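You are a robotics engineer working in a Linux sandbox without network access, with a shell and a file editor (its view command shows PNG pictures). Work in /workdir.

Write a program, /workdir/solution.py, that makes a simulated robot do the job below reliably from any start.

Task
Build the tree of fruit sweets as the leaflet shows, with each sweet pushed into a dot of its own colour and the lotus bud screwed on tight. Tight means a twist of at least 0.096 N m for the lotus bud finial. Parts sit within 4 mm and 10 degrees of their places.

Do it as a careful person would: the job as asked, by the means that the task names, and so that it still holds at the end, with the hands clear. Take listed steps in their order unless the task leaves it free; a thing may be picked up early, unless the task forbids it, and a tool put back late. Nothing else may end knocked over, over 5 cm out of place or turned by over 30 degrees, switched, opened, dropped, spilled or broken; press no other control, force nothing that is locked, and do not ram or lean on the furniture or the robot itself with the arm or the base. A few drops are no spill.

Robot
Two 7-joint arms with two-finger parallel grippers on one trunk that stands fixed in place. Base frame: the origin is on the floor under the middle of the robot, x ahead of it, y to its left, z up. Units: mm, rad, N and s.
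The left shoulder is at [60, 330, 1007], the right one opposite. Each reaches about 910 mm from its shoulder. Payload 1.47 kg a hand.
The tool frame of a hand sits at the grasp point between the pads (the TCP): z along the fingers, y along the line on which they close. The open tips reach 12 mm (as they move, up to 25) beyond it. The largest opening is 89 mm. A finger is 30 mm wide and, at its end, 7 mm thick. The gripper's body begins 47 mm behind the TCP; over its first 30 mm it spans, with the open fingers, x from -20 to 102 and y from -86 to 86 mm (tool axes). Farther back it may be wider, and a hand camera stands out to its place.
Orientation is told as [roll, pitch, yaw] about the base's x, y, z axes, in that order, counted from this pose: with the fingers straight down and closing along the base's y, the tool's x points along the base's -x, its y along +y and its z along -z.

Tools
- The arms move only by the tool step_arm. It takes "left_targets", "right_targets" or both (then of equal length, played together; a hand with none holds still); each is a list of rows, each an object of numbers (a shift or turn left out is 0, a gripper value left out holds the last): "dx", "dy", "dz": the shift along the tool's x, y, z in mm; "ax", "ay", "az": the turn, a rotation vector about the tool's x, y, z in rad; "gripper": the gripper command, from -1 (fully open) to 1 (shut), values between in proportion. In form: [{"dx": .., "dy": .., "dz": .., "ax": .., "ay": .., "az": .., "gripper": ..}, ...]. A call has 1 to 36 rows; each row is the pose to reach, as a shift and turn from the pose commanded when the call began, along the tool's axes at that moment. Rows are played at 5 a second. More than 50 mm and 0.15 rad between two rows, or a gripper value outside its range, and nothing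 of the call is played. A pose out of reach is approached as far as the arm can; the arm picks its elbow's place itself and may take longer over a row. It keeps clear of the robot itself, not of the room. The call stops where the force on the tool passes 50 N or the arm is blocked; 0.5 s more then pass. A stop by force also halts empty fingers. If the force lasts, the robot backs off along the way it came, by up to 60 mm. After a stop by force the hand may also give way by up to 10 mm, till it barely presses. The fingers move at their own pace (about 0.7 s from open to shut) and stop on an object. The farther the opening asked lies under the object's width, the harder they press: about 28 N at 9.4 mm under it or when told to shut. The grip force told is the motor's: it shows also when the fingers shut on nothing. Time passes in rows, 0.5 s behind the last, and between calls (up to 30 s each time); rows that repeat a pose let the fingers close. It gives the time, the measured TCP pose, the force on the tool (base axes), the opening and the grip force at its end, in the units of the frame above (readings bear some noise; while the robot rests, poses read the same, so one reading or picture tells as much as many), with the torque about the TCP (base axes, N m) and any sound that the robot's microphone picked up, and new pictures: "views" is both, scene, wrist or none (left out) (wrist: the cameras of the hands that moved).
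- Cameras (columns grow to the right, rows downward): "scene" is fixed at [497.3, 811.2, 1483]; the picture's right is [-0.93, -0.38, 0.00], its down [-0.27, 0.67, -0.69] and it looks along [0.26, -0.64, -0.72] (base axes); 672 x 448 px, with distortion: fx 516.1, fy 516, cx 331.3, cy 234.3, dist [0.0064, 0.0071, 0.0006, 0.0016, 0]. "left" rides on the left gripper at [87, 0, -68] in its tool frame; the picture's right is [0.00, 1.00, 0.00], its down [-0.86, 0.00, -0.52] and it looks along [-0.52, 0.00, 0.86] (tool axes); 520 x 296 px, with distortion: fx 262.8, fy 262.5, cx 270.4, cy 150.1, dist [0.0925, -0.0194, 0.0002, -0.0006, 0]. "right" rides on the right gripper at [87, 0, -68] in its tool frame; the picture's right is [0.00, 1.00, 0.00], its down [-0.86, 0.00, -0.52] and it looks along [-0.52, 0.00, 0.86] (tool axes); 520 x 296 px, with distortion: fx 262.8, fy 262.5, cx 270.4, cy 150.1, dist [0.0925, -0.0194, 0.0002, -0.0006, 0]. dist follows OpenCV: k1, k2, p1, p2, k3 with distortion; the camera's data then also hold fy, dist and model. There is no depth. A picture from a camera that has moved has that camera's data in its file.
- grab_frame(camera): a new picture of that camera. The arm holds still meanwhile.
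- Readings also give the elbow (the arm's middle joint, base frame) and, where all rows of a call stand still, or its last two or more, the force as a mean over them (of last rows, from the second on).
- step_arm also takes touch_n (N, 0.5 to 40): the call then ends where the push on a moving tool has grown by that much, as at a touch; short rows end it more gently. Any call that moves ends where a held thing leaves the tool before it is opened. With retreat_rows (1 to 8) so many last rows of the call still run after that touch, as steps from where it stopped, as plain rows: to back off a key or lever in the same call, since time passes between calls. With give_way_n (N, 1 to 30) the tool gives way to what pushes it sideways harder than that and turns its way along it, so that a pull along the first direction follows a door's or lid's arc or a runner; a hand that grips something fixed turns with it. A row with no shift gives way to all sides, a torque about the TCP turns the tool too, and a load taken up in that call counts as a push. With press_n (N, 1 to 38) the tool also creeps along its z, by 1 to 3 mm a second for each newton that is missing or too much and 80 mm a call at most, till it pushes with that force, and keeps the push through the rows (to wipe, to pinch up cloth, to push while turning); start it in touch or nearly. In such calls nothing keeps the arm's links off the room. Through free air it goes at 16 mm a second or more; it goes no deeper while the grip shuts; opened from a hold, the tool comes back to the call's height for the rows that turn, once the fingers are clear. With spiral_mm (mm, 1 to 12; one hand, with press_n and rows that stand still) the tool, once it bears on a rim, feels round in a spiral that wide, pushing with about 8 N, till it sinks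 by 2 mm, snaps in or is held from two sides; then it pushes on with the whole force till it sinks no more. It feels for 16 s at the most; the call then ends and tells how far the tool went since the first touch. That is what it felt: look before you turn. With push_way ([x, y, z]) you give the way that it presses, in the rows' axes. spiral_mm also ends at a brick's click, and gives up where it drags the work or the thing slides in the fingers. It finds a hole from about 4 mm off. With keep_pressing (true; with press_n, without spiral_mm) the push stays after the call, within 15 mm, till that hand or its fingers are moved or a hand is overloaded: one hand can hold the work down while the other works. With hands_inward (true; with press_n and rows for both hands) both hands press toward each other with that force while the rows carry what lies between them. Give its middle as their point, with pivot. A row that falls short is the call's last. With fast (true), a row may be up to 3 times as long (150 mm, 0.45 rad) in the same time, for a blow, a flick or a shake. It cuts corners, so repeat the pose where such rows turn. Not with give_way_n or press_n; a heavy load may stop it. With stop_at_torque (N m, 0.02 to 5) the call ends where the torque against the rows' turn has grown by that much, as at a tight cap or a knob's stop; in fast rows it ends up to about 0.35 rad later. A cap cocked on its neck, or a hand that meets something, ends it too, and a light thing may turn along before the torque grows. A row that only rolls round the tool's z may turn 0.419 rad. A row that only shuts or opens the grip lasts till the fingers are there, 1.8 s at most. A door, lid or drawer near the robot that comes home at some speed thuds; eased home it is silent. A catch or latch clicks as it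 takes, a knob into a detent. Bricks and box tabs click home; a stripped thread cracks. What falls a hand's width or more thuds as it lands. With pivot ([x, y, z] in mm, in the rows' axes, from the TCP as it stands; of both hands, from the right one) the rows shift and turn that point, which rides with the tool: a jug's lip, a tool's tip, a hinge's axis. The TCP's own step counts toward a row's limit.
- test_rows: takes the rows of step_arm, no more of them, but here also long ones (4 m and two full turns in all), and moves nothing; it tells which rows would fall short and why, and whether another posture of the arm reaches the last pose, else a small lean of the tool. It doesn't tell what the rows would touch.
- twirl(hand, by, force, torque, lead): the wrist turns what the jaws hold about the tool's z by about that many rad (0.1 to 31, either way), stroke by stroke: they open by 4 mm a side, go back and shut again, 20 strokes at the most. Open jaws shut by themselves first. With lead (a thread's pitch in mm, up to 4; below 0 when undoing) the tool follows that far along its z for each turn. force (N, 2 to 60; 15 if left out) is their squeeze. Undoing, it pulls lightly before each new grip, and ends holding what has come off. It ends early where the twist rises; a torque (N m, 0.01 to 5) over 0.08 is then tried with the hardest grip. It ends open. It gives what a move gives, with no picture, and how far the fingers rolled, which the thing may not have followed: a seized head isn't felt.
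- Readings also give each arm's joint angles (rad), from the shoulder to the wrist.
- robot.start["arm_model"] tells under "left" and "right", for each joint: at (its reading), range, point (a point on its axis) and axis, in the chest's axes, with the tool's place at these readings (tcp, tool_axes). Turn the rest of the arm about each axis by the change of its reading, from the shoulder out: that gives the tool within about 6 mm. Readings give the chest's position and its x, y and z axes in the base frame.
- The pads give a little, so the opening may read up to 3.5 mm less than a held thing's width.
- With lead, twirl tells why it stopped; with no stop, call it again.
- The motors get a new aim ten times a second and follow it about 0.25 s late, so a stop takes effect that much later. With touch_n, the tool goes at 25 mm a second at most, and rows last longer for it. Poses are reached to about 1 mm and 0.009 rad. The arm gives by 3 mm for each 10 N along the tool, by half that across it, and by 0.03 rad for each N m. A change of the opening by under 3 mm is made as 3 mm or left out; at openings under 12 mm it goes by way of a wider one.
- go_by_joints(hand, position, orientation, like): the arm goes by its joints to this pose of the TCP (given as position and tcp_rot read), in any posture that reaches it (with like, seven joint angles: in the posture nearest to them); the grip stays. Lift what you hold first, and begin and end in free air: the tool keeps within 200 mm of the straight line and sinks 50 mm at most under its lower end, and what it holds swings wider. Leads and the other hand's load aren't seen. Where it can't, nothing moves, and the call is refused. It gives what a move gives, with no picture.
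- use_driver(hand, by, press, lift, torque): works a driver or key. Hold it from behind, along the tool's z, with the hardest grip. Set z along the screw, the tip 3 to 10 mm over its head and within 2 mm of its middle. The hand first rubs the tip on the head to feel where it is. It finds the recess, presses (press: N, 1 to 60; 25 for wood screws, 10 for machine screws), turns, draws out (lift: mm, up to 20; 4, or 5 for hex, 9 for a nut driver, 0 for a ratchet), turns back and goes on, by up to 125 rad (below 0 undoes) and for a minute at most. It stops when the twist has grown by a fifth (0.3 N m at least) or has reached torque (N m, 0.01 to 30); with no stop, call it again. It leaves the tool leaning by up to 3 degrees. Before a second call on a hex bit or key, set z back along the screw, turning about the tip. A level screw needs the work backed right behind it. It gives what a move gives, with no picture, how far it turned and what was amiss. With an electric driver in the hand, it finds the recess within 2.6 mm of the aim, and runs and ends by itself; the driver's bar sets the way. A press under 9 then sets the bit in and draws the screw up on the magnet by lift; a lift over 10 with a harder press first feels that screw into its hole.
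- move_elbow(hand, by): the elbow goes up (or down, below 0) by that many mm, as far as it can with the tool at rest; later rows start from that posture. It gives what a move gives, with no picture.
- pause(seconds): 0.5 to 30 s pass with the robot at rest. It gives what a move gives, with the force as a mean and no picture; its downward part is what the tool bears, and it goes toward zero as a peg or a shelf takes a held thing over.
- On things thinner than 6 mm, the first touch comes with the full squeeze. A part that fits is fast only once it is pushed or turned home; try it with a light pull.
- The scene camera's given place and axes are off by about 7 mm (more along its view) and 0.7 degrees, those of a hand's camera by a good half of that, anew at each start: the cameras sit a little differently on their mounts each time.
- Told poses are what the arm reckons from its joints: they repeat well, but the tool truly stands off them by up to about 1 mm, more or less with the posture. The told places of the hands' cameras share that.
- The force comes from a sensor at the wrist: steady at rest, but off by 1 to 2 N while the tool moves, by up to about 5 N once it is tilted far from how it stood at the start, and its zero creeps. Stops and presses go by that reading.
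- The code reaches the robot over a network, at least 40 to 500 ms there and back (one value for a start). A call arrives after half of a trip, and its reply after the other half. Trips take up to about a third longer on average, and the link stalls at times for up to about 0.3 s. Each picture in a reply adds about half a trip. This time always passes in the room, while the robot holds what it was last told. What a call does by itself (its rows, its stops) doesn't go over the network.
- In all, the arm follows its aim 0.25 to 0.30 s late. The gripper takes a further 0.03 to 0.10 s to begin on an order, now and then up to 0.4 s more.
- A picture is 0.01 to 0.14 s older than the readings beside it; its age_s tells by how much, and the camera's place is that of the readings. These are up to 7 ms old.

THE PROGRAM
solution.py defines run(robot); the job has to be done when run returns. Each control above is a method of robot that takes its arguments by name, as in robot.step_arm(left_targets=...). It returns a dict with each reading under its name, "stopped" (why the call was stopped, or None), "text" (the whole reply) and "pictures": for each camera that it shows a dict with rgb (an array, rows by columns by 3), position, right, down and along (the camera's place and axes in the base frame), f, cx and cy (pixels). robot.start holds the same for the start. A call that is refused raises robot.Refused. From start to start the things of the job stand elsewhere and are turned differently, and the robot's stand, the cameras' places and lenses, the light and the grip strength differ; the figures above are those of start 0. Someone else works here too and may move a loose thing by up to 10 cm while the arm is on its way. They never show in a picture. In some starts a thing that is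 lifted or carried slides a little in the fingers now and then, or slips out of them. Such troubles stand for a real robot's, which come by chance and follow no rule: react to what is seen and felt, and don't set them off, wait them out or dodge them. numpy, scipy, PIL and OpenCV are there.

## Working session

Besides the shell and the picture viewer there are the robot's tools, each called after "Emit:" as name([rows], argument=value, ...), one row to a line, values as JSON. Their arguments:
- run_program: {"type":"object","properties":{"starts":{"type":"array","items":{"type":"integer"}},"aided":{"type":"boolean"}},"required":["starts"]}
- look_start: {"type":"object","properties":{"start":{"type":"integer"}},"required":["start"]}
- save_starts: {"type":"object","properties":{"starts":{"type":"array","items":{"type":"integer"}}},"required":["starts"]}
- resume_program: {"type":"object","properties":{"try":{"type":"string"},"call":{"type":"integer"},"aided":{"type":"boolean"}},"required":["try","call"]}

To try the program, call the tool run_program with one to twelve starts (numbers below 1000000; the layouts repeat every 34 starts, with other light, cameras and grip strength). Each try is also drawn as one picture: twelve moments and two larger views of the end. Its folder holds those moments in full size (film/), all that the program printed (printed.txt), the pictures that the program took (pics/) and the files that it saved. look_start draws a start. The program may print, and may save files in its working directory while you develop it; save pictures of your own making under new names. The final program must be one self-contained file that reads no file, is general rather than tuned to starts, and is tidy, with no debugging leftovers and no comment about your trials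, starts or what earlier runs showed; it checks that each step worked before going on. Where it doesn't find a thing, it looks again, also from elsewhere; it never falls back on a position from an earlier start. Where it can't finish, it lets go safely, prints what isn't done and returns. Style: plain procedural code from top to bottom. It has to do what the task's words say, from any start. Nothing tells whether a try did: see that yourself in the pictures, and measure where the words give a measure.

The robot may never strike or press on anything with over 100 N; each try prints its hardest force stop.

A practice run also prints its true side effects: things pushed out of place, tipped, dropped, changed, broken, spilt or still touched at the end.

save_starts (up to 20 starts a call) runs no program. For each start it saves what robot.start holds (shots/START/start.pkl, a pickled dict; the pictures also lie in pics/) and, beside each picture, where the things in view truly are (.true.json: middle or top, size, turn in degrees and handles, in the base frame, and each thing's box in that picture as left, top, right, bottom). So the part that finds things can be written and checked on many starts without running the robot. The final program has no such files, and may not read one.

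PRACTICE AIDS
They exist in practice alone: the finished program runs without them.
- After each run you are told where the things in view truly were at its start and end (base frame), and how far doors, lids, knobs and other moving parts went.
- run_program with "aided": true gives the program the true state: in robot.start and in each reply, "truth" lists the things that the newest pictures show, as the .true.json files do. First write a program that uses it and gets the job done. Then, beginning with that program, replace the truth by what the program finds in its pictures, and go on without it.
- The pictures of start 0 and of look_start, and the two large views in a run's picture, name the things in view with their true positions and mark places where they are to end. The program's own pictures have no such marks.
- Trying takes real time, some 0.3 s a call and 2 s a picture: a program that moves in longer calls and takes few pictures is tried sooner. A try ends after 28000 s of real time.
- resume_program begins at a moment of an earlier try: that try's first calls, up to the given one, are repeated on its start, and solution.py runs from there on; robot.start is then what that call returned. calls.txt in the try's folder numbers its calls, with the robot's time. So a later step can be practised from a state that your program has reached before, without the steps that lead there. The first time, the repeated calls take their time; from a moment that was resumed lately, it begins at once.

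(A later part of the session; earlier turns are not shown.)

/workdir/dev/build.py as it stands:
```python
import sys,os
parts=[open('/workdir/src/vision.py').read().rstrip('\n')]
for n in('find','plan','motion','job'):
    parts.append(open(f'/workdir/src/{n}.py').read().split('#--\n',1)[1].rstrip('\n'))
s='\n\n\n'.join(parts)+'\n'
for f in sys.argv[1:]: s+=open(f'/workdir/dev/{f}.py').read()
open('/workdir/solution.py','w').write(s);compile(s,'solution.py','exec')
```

```bash
cd /workdir; cat src/job.py
```

```text
from motion import *
#--
LEVELS = {name: TABLE + PLATE_HEIGHT + POST * index for index, name in enumerate(TIERS)}
GOOD_MATCH = 0.6
STUD, THREAD_TURNS, TIGHT = POST + 6.7, 6.0, 0.15


def name_of(kind):
    return SWEETS[kind].name if kind in SWEETS else kind


def spot_thing(job, view, name):
    """Score and rough pose of a thing anywhere in a view."""
    pattern, turns = pattern_of(job, name)
    known = job.things.get(name, np.array([0, 0, TABLE, 0]))
    allowed = None
    if name == 'bud':
        prints = footprints(job, ['bud'])
        allowed = lambda grid: np.float32(room_at(grid, prints) > 8)
    score, pose = best_match(view, pattern, known[2], turns, allowed)
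    if pose is not None and name != 'block':
        pose[3] = known[3] + (wrap(pose[3] - known[3], THIRD) if name in TIERS else 0)
    return score, pose


def note_pose(job, name, pose):
    """Takes a thing's new pose; the parts of the tree move together."""
    old = job.things[name].copy()
    for part in job.tree if name in job.tree else [name]:
        job.things[part] = job.things[part] + (pose - old) * [1, 1, 0, 1]


def view_of(job, hand, target, turn, tilt, span=300.0):
    """A view of a place from a hand that stands well above it, turned so far from the way in which its arm points."""
    heading = bearing(hand, target) + turn
    stop = within_reach(hand, target[:3] - attitude(heading, tilt) @ (CAMERA_PLACE + span * CAMERA_AXIS), heading, tilt)
    for attempt in range(2):
        stop = within_reach(hand, *raised(stop, max(0, safe_height(job, stop, 30) - stop[0][2])))
    if job.holding:
        haul(job, stop)
    else:
        travel(job, hand, stop, 89)
    return look(job, hand)


def views_round(job, place, span=300.0):
    """New views, one after the other: three of a place from different sides, then of the whole table."""
    hand = job.holding.hand if job.holding else HANDS[int(place[1] < 0)]
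    inward = np.sign(-SHOULDERS[hand][1])
    for turn, tilt in ((0.0, 0.45), (-1.3 * inward, 0.1), (1.3 * inward, 0.1)):
        yield view_of(job, hand, place, turn, tilt, span)
    yield look(job, 'scene')
    for y in (550, 300, 50, -200):
        if not job.holding:
            yield view_of(job, HANDS[y < 0], np.array([700.0, y, TABLE]), 0.0, 0.5, 420)


def close_views(job, hand, place):
    """The hand's present view, and then up to three more of a place."""
    return itertools.chain([look(job, hand)], itertools.islice(views_round(job, place), 3))


def locate(job, name):
    """Finds a thing that is not seen where it was thought to be, and measures it."""
    for view in views_round(job, job.things[name]):
        if view.fixed:
            score, pose = spot_thing(job, view, name)
            if score < GOOD_MATCH:
                continue
            note_pose(job, name, pose)
            view = next(views_round(job, pose))
        if measured_in(job, view, name):
            return
    raise Stuck(f'the {name} is nowhere to be seen')


def measured_in(job, view, name):
    """Takes a thing's exact pose from a view; False if it is not clearly seen there."""
    pose, clear = measure(job, view, name, job.things[name])
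    if not clear:
        score, rough = spot_thing(job, view, name)
        if score > GOOD_MATCH:
            pose, clear = measure(job, view, name, rough)
    if clear:
        note_pose(job, name, pose)
    return clear


def unmoved(job, name, old):
    return distance(job.things[name], old) < 10 and abs(wrap(job.things[name][3] - old[3])) < 0.1


def tell_sweets(job, views):
    """Notes the colour of the sweet in each hole of the block, and gives the view that showed them."""
    for view in itertools.chain(views, views_round(job, job.things['block'])):
        score, pose = spot_thing(job, view, 'block')
        votes = sweet_colours(view, pose)
        ranked = np.sort(votes)
        if (np.bincount(votes.argmax(1), minlength=len(SWEETS)) == 3).all() and (ranked[:, -1] > 0.12 + 1.3 * ranked[:, -2]).all():
            job.things['block'] = pose
            job.sweets = {('block', index): list(SWEETS)[kind] for index, kind in enumerate(votes.argmax(1))}
            return view
    raise Stuck('the sweets in the block cannot be told apart')


def survey(job):
    """Finds every part and sweet; what only the far scene camera shows is measured again from close by."""
    views, sources = [view_from(job, name, job.robot.start['pictures'][name]) for name in (*HANDS, 'scene')], {}
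    for hand in HANDS:
        park(job, hand)
    for name in ('pedestal', *TIERS, 'block', 'bud'):
        found, fresh = [(*spot_thing(job, view, name), view) for view in views], views_round(job, np.array([700.0, 200.0, TABLE]))
        while max(score for score, _, _ in found) < GOOD_MATCH:
            views.append(next(fresh, None))
            if views[-1] is None:
                raise Stuck(f'the {name} is nowhere to be seen')
            found.append((*spot_thing(job, views[-1], name), views[-1]))
        _, job.things[name], sources[name] = max(found, key=lambda match: match[0] + 0.15 * (not match[2].fixed))
    sources['block'] = tell_sweets(job, [sources['block'], *views])
    for name in sorted(sources, key=lambda name: job.things[name][1]):
        if sources[name].fixed:
            locate(job, name)
    job.layout = footprints(job)


def calibrate(job, hand):
    """Finds how a hand's camera sits on its mount by turning the hand over the large tier's dots."""
    name = 'large tier'
    for attempt in range(3):
        centre = job.things[name][:3]
        position = within_reach(hand, centre + 150 * UP - 25 * heading_vector(bearing(hand, centre)), 0.0, 0.0)[0]
        pictures = []
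        for turn in (2.4, 1.2, 0.0, -1.2):
            travel(job, hand, (position, bearing(hand, position) - turn * np.sign(SHOULDERS[hand][1]), 0.0), 89)
            pictures.append(look(job, hand).picture)
        seen = []
        for picture, part in itertools.product(pictures, TIERS):
            view = view_from(job, hand, picture)
            score, pose = spot_thing(job, view, part)
            if score > 0.3 and distance(pose, job.things[part]) < 45:
                pose = measure(job, view, part, pose)[0]
                seen += [(picture, part, point, pixel) for point, pixel in sightings(job, view, part, pose, 4)]
        parts = sorted({part for _, part, _, _ in seen})

        def unpack(x):
            return x[:6] * [5, 5, 5, 0.008, 0.008, 0.008], {
                part: job.things[part] + np.insert(x[6 + 3 * k:9 + 3 * k], 2, 0) * [40, 40, 0, 0.5] for k, part in enumerate(parts)}

        def errors(x):
            mount, poses = unpack(x)
            views = {id(picture): camera(picture, mount) for picture in pictures}
            return np.r_[np.ravel([project(views[id(picture)], place(point, poses[part])) - pixel
                                   for picture, part, point, pixel in seen]), 0.4 * x]

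        fit = least_squares(errors, np.zeros(6 + 3 * len(parts)), loss='soft_l1', f_scale=0.6)
        good = np.hypot(*fit.fun[:2 * len(seen)].reshape(-1, 2).T) < 2
        if len({id(mark[0]) for mark, fits in zip(seen, good) if fits}) >= 3 and good.sum() >= 9 and good.mean() > 0.85:
            job.mounts[hand], poses = unpack(fit.x)
            for part, pose in poses.items():
                note_pose(job, part, pose)
            return
        locate(job, name)
    raise Stuck(f'the {hand} camera cannot be calibrated')


def approach(job, name, make_plan):
    """Brings the open hand over a thing, planning anew whenever it turns out to stand elsewhere."""
    checked = False
    for attempt in range(6):
        plan, old = make_plan(), job.things[name].copy()
        if plan.cost < np.inf:
            hover(job, plan, position_of(job, plan.hole) if name == 'block' else old)
            plan.view = look(job, plan.hand)
            seen = measured_in(job, plan.view, name)
            if (seen or checked) and unmoved(job, name, old):
                return plan
            if seen:
                continue
        elif checked:
            break
        locate(job, name)
        checked = True
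    raise Stuck(f'no hand can get at the {name}')


def plan_part(job, hands, name, target, **limits):
    return plan_move(hands, name, job.things[name], target, solids(job, [name]), **limits)


def confirmed(job, hand, name, pose, leeway):
    """Whether a part is seen where it has just been put; only then its place is noted."""
    job.things[name] = pose.copy()
    if any(measured_in(job, view, name) for view in close_views(job, hand, pose)) and distance(job.things[name], pose) < leeway:
        return True
    del job.things[name]
    return False


def deliver(job, plan, seat_of, depth, touch):
    """Carries the held thing to its seat on the tree and lowers it home; the hand ends empty either way."""
    top, old = job.tree[-1], job.things[job.tree[-1]].copy()
    arrived = haul(job, raised(tool_at(plan, seat_of(), plan.put), plan.hover))
    if arrived and plan.kind not in TIERS and plan.tilt < 1:
        seen = measured_in(job, look(job, plan.hand), top)
        if not seen:
            locate(job, top)
        if not (seen and unmoved(job, top, old)):
            arrived = haul(job, raised(tool_at(plan, seat_of(), plan.put), plan.hover))
    home = arrived and settle(job, plan, seat_of(), depth, touch)
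    if job.holding and not home:
        put_away(job)
    else:
        let_go(job, plan)
    return home


def plant(job, plan, dot):
    """Pushes the held sweet into a dot; it counts once it is felt to go home and seen to hide the hole."""
    if (deliver(job, plan, lambda: position_of(job, dot), PIN, 5)
            and any(hole_hidden(job, view, dot, plan.kind) for view in close_views(job, plan.hand, position_of(job, dot)))):
        job.sweets[dot] = plan.kind
    return dot in job.sweets


def free_dots(job, name, colours=SWEETS):
    return [(name, index) for index, colour in enumerate(TIERS[name].dots) if colour in colours and (name, index) not in job.sweets]


def stray_views(job, kind, near):
    """One after the other, the places that show a thing's colour where nothing known does, each with three close views."""
    places = resting_places(job, 6)
    for view in views_round(job, near):
        for name in [*job.tree[1:][-1:], 'block']:
            if not view.fixed and well_in_view(view, job.things[name][:3], 50):
                measured_in(job, view, name)
        strays = stray_map(job, view, kind)
        for attempt in range(2):
            shown = sample(strays, project(view, places)[None])[0]
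            if shown.max() < 0.4:
                break
            spot = places[(np.minimum(shown, 0.8) - 0.001 * np.linalg.norm(places - view.origin, axis=1)).argmax()]
            yield spot, list(itertools.islice(views_round(job, spot, 190 + 1.6 * radius_of(kind)), 3))
            places = places[np.linalg.norm(project(view, places) - project(view, spot), axis=1) > 25]


def find_fallen(job, kind, near, dots):
    """Foot point and turn of a thing that has fallen; None, and its place noted, if it stands on the table or in a hole."""
    holes = dots + [('block', index) for index in range(len(HOLES)) if ('block', index) not in job.sweets and kind in SWEETS]
    for spot, views in stray_views(job, kind, near):
        score, foot, turn = fit_loose(job, views, kind, spot)
        ahead, _, axis = turn.as_matrix().T
        upright, clear = axis[2] > 0.99, score > (0.6 if kind in TIERS else 0.41)
        if clear and upright and kind not in SWEETS and foot[2] < TABLE + 7:
            job.things[kind] = np.array([*foot[:2], TABLE, np.arctan2(ahead[1], ahead[0]) * (kind in TIERS)])
            return None
        if clear and not (upright and kind in SWEETS):
            return foot, turn
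        for hole in holes:
            if (np.linalg.norm(foot + 11 * (axis - UP) - position_of(job, hole)) < 9
                    and sum(hole_hidden(job, view, hole, kind) for view in views) >= 2):
                job.sweets[hole] = kind
                return None
    raise Stuck(f'the {name_of(kind)} has fallen out of sight')


def recover(job, plan):
    """Finds a thing that has slipped or would not go home, and stands it up: a part on the table, a sweet in a dot."""
    kind = plan.kind
    dots, near = free_dots(job, job.tree[-1], [kind]) if kind in SWEETS else [], aim_of(job, plan.hand)[0]
    for attempt in range(7):
        fallen = find_fallen(job, kind, np.r_[near[:2], TABLE], dots)
        if not fallen:
            return
        if dots:
            locate(job, job.tree[-1])
        plan = plan_fallen(job, kind, *fallen, dots)
        if plan.cost == np.inf:
            raise Stuck(f'no hand can get at the fallen {name_of(kind)}')
        hover(job, plan, plan.source)
        if take(job, plan, plan.source):
            if not plan.dot:
                set_down(job, plan, plan.target)
            elif plant(job, plan, plan.dot):
                return park(job, job.working)
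        near = aim_of(job, plan.hand)[0]
    raise Stuck(f'the fallen {name_of(kind)} cannot be stood up')


def move_aside(job, name, site):
    """Stands the small tier or the bud out of the way of the pedestal and of the tree."""
    way = [(*point[:2], PLATE_RADIUS) for point in np.linspace(site, job.things['pedestal'][:3], 8)] + [(*site[:2], 100)]
    berth = free_place(job, 'left', job.things[name], radius_of(name), np.vstack([footprints(job, [name]), way]))
    plan = approach(job, name, lambda: plan_part(job, ['left'], name, berth))
    if take(job, plan, job.things[name]):
        pose = job.things.pop(name)
        set_down(job, plan, berth)
        if not confirmed(job, 'left', name, np.r_[berth, pose[3] + plan.put - plan.pick], np.inf):
            recover(job, plan)


def approach_peg(job, site):
    """Brings the open hand over the pedestal's peg, square to one of its sides."""
    def make_plan():
        sides = job.things['pedestal'][3] + np.pi / 6 + np.arange(-6, 7) * np.pi / 3
        return plan_part(job, ['left'], 'pedestal', site, picks=sides, turns=np.zeros(1))

    for attempt in range(4):
        plan = approach(job, 'pedestal', make_plan)
        pose = job.things['pedestal']
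        turn, clear = peg_turn(plan.view, pose)
        if clear < 0.25:
            turn, clear = peg_turn(view_of(job, 'left', pose[:3] + PLATE_HEIGHT * UP, attempt - 1.0, 0.3, 200), pose)
        change = wrap(turn - pose[3], THIRD) * (clear > 0.25)
        pose[3] += change
        if clear > 0.25 and abs(change) < 0.12:
            plan.pick += change
            hover(job, plan, pose)
            return plan
    raise Stuck("the pedestal's peg cannot be made out")


def stand_pedestal(job):
    """Step 1: the pedestal is slid to where both arms can work on it."""
    job.tree = []
    for attempt in range(8):
        site = choose_site(job)
        in_the_way = [name for name, need in BERTHS.items() if distance(site, job.things[name]) < need - 10]
        if in_the_way and attempt < 5:
            move_aside(job, in_the_way[0], site)
            continue
        plan = approach_peg(job, site)
        pose = job.things['pedestal']
        if distance(pose, site) < 14:
            job.tree = ['pedestal']
            return
        if take(job, plan, pose):
            way = pose[:3], choose_route(job, plan, pose[:3], site), site
            go(job, 'left', *[tool_at(plan, np.r_[foot[:2], TABLE + 2], plan.pick) for foot in way], step=12)
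            pose[:2] = (aim_of(job, 'left')[0] - tool_at(plan, np.zeros(3), plan.pick)[0])[:2]
            let_go(job, plan)
    raise Stuck('the pedestal does not get to its place')


def stack_tier(job, name):
    """Steps 2, 4 and 6: a tier goes onto the three-sided peg at the top of the tree."""
    below = job.tree[-1]

    def seat_of():
        return np.r_[job.things[below][:2], LEVELS[name]]

    def make_plan():
        turns = wrap(job.things[below][3] - job.things[name][3], THIRD) + np.arange(-3, 4) * THIRD
        return plan_part(job, ['left'] if below == 'pedestal' else HANDS, name, seat_of(), turns=turns)

    for attempt in range(6):
        plan = approach(job, name, make_plan)
        if not take(job, plan, job.things[name]):
            continue
        turn = job.things.pop(name)[3] - plan.pick
        plan.put += wrap(job.things[below][3] - turn - plan.put, THIRD)
        if deliver(job, plan, seat_of, PEG, 14) and confirmed(job, plan.hand, name, np.r_[seat_of(), turn + plan.put], 9):
            job.tree.append(name)
            return
        recover(job, plan)
        if below == 'pedestal':
            stand_pedestal(job)
        else:
            locate(job, below)
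    raise Stuck(f'the {name} does not go onto its peg')


def plan_sweet(job, dot):
    """The best way to bring any sweet of the dot's colour to it."""
    colour, plans = TIERS[dot[0]].dots[dot[1]], []
    for hole in [spot for spot, its in job.sweets.items() if its == colour and spot[0] == 'block']:
        plans.append(plan_move(HANDS, colour, position_of(job, hole), position_of(job, dot), solids(job, [hole])))
        plans[-1].hole = hole
    return min(plans, key=lambda plan: plan.cost)


def fill_tier(job, name):
    """Steps 3, 5 and 7: a sweet goes into each dot of its colour, last into those that are easiest to get at."""
    for attempt in range(len(TIERS[name].dots) + 8):
        dots = free_dots(job, name)
        if not dots:
            return
        dot = max(dots, key=lambda dot: distance(position_of(job, dot), SHOULDERS['right']))
        plan = approach(job, 'block', lambda: plan_sweet(job, dot))
        if take(job, plan, position_of(job, plan.hole)):
            del job.sweets[plan.hole]
            if not plant(job, plan, dot):
                recover(job, plan)
    raise Stuck(f'the sweets do not go into the {name}')


def tighten(job, plan, seat):
    """Turns the bud on the stud until it is tight at the end of its thread; False if it does not stand there."""
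    heading, turns = bearing('left', seat), 0.0
    travel(job, 'left', (seat + 57 * UP, heading, 0.0), plan.opening)
    go(job, 'left', (seat + 27 * UP, heading, 0.0), step=10)
    grip(job, 'left', 0)
    if abs(opening_of(job, 'left') - plan.width) > 4:
        let_go(job, plan)
        return False
    by = 2 * np.pi
    for attempt in range(16):
        go(job, 'left', (seat + (27 - np.clip(turns, 0, THREAD_TURNS)) * UP, heading, 0.0), step=10, opening=42)
        job.reply = job.robot.twirl(hand='left', by=by, force=20, torque=TIGHT, lead=1.0 if by > 0 else -1.0)
        take_bearings(job, 'left')
        turns += np.sign(by) * abs(job.reply['fingers rolled']) / (2 * np.pi)
        stiff = by > 0 and 'torque asked for' in str(job.reply['stopped'])
        if stiff and turns > THREAD_TURNS - 1.5:
            let_go(job, plan)
            return True
        by = -np.pi if stiff else 2 * np.pi
    let_go(job, plan)
    raise Stuck('the bud does not get tight')


def screw_bud(job):
    """Step 8: the bud goes onto the stud and is turned tight."""
    def seat_of():
        return job.things['small tier'][:3] + STUD * UP

    for attempt in range(6):
        plan = approach(job, 'bud', lambda: plan_part(job, ['left'], 'bud', seat_of()))
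        if not take(job, plan, job.things['bud']):
            continue
        del job.things['bud']
        if deliver(job, plan, seat_of, 6, 6):
            job.things['bud'] = np.r_[seat_of(), 0]
            if tighten(job, plan, seat_of()):
                return
            del job.things['bud']
        recover(job, plan)
    raise Stuck('the bud does not go onto its stud')


def run(robot):
    job = SimpleNamespace(robot=robot, reply=robot.start, things={}, sweets={}, tree=[], aims={}, holding=None, working=None,
                          mounts={name: np.zeros(6) for name in robot.start['pictures']},
                          whites={name: table_white(picture) for name, picture in robot.start['pictures'].items()})
    for hand in HANDS:
        take_bearings(job, hand)
    try:
        survey(job)
        calibrate(job, 'left')
        stand_pedestal(job)
        for name in TIERS:
            stack_tier(job, name)
            if name == 'large tier':
                calibrate(job, 'right')
            fill_tier(job, name)
        screw_bud(job)
        print('Done: the tree is built and the bud is tight.')
    except (Stuck, robot.Refused) as trouble:
        missing = [name for name in TIERS if name not in job.tree] + ['the tightened bud']
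        print(f'Not done: {trouble}. Missing from the tree: {", ".join(missing)} and',
              sum(len(free_dots(job, name)) for name in TIERS), 'sweets.')
    with contextlib.suppress(robot.Refused):
        if job.holding:
            put_away(job)
        if job.working:
            park(job, job.working)
```

```bash
cd /workdir; cat dev/wrap.py; python dev/build.py wrap; wc -l solution.py
```

```text
# ---- development wrapper
import pickle, time, traceback, copy
np.set_printoptions(suppress=True, precision=1, linewidth=220)
LOG = []
DEV = SimpleNamespace(job=None, t0=time.time(), n=0, drop=False, fits=[])
def _truth(r):
    return r.get('truth') or []
def _state(j):
    return None if j is None else copy.deepcopy(dict(things=j.things, sweets=j.sweets, mounts=j.mounts, tree=j.tree, layout=getattr(j, 'layout', None), whites=j.whites,
        holding=j.holding and SimpleNamespace(**{k: v for k, v in vars(j.holding).items() if k != 'view'})))
class Spy:
    def __init__(s, robot): s.r = robot; s.start = robot.start; s.Refused = robot.Refused; LOG.append(('start', {}, robot.start, None))
    def __getattr__(s, name):
        def call(**kw):
            j = DEV.job
            r = getattr(s.r, name)(**kw); DEV.n += 1
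            LOG.append((name, kw, r, _state(j)))
            if name != 'grab_frame':
                h = kw.get('hand') or ('left' if 'left_targets' in kw else 'right')
                rows = kw.get(h + '_targets', [])
                print(f"  #{DEV.n} {r['time']:.1f} {h[0]} {len(rows)}", np.array(r[h + '_position']), np.degrees(r[h + '_tcp_rot']), 'F', r[h + '_force'], 'T', r[h + '_ft_torque'][2], 'w', r[h + '_gripper_width'], r[h + '_grasp_force'], 'touch' if 'touch_n' in kw else '', (r['stopped'] or '')[:90], *[l[:150] for l in r['text'].split('\n') if l.startswith(('sound', 'heard', 'micro', 'note', 'fingers rolled')) or 'out of reach' in l])
            else:
                print(f"  #{DEV.n} look", kw['camera'], *[f"[{t['name']} {t['centre']} yaw {t['yaw']} tilt {t['tilt']} foot {t['foot_top_z'][0]}]" for t in _truth(r) if t['tilt'] > 1 or j is not None and j.holding is not None and np.linalg.norm(np.array(t['centre']) - tool_pose(j, j.holding.hand)[0]) < 36])
            return r
        return call
def _trace(name, after=None):
    f = globals()[name]
    def g(job, *a, **k):
        DEV.job = job; t0 = time.process_time()
        print(f'> {name}', *[x for x in a if isinstance(x, (str, tuple))], f'real {time.time() - DEV.t0:.0f}')
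        out = f(job, *a, **k)
        DEV.cpu = time.process_time() - t0
        if after: after(job, out, *a)
        return out
    globals()[name] = g
def _cmp(job, name):
    T = _truth(LOG[-1][2]); p = job.things.get(name)
    if p is None: return ''
    if name == 'block':
        e = [np.array(min(T, key=lambda t: distance(t['centre'], position_of(job, s)))['centre'][:2]) - position_of(job, s)[:2] for s in job.sweets if s[0] == 'block' and T]
        e = [x for x in e if np.hypot(*x) < 15]
        return f'{p[:3]} {np.degrees(p[3]):.1f} err {-np.mean(e, 0) if e else None}'
    t = [t for t in T if name.split()[0] in t['name']]
    return f'{p[:3]} {np.degrees(p[3]):.1f}' + (f" err {p[:2] - t[0]['centre'][:2]} {(np.degrees(p[3]) - t[0]['yaw'] - 30) % 120 - 60:.1f} foot {t[0]['foot_top_z'][0]}" if t else '')
def _fit(job, out, views, kind, near):
    u = out[2].apply(UP); DEV.fits.append((DEV.n, kind, near))
    print(f'  = fit {kind} {out[0]:.2f} near', near, 'foot', out[1], f'way {np.degrees(np.arctan2(u[1], u[0])):.0f} lean {np.degrees(np.arccos(np.clip(u[2], -1, 1))):.0f} cpu {DEV.cpu:.1f}')
def _pf(job, p, *a):
    print('  = plan', f'cost {p.cost:.1f} cpu {DEV.cpu:.1f}', p.cost < np.inf and f'{p.hand} pick {np.degrees(p.pick):.0f} tilt {np.degrees(p.tilt - p.lean):.0f} put {np.degrees(p.put):.0f} tilt {np.degrees(p.tilt):.0f} bite {p.bite:.1f} hold {p.hold} open {p.opening} to {p.dot} {p.target}')
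for _n in ('survey', 'stand_pedestal', 'stack_tier', 'screw_bud', 'move_aside', 'approach_peg', 'find_fallen', 'put_away', 'set_down'):
    _trace(_n)
_trace('recover', lambda job, out, plan: print('  = recovered', plan.kind))
_trace('plant', lambda job, out, plan, dot: print('  = planted', out, plan.kind))
_trace('fit_loose', _fit)
_trace('plan_fallen', _pf)
_trace('calibrate', lambda job, out, hand: print('  mount', job.mounts[hand] * [1, 1, 1, 1e3, 1e3, 1e3]))
_trace('measured_in', lambda job, out, view, name: print('  =', out, _cmp(job, name)))
_trace('locate', lambda job, out, name, *a: print('  located', name, job.things[name]))
_trace('settle', lambda job, out, plan, *a: print('  = settle', out, plan.kind, plan.hand, f'tilt {np.degrees(plan.tilt):.0f}'))
_run = run
def run(robot):
    import sys, re
    out, sys.stdout = sys.stdout, open('dev.txt', 'w', buffering=1)
    try: _run(Spy(robot))
    except Exception: traceback.print_exc(file=sys.stdout)
    finally:
        print('real', round(time.time() - DEV.t0), 'calls', DEV.n); pickle.dump(LOG, open('log.pkl', 'wb')); pickle.dump(DEV.fits, open('fits.pkl', 'wb'))
        sys.stdout = out
        print(*[l[:110] for l in open('dev.txt').read().split('\n') if re.match('Done|Not|real|Trace|\\w+Error|\\w*Refused|! ', l)][:12], sep='\n')
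1457 solution.py
```

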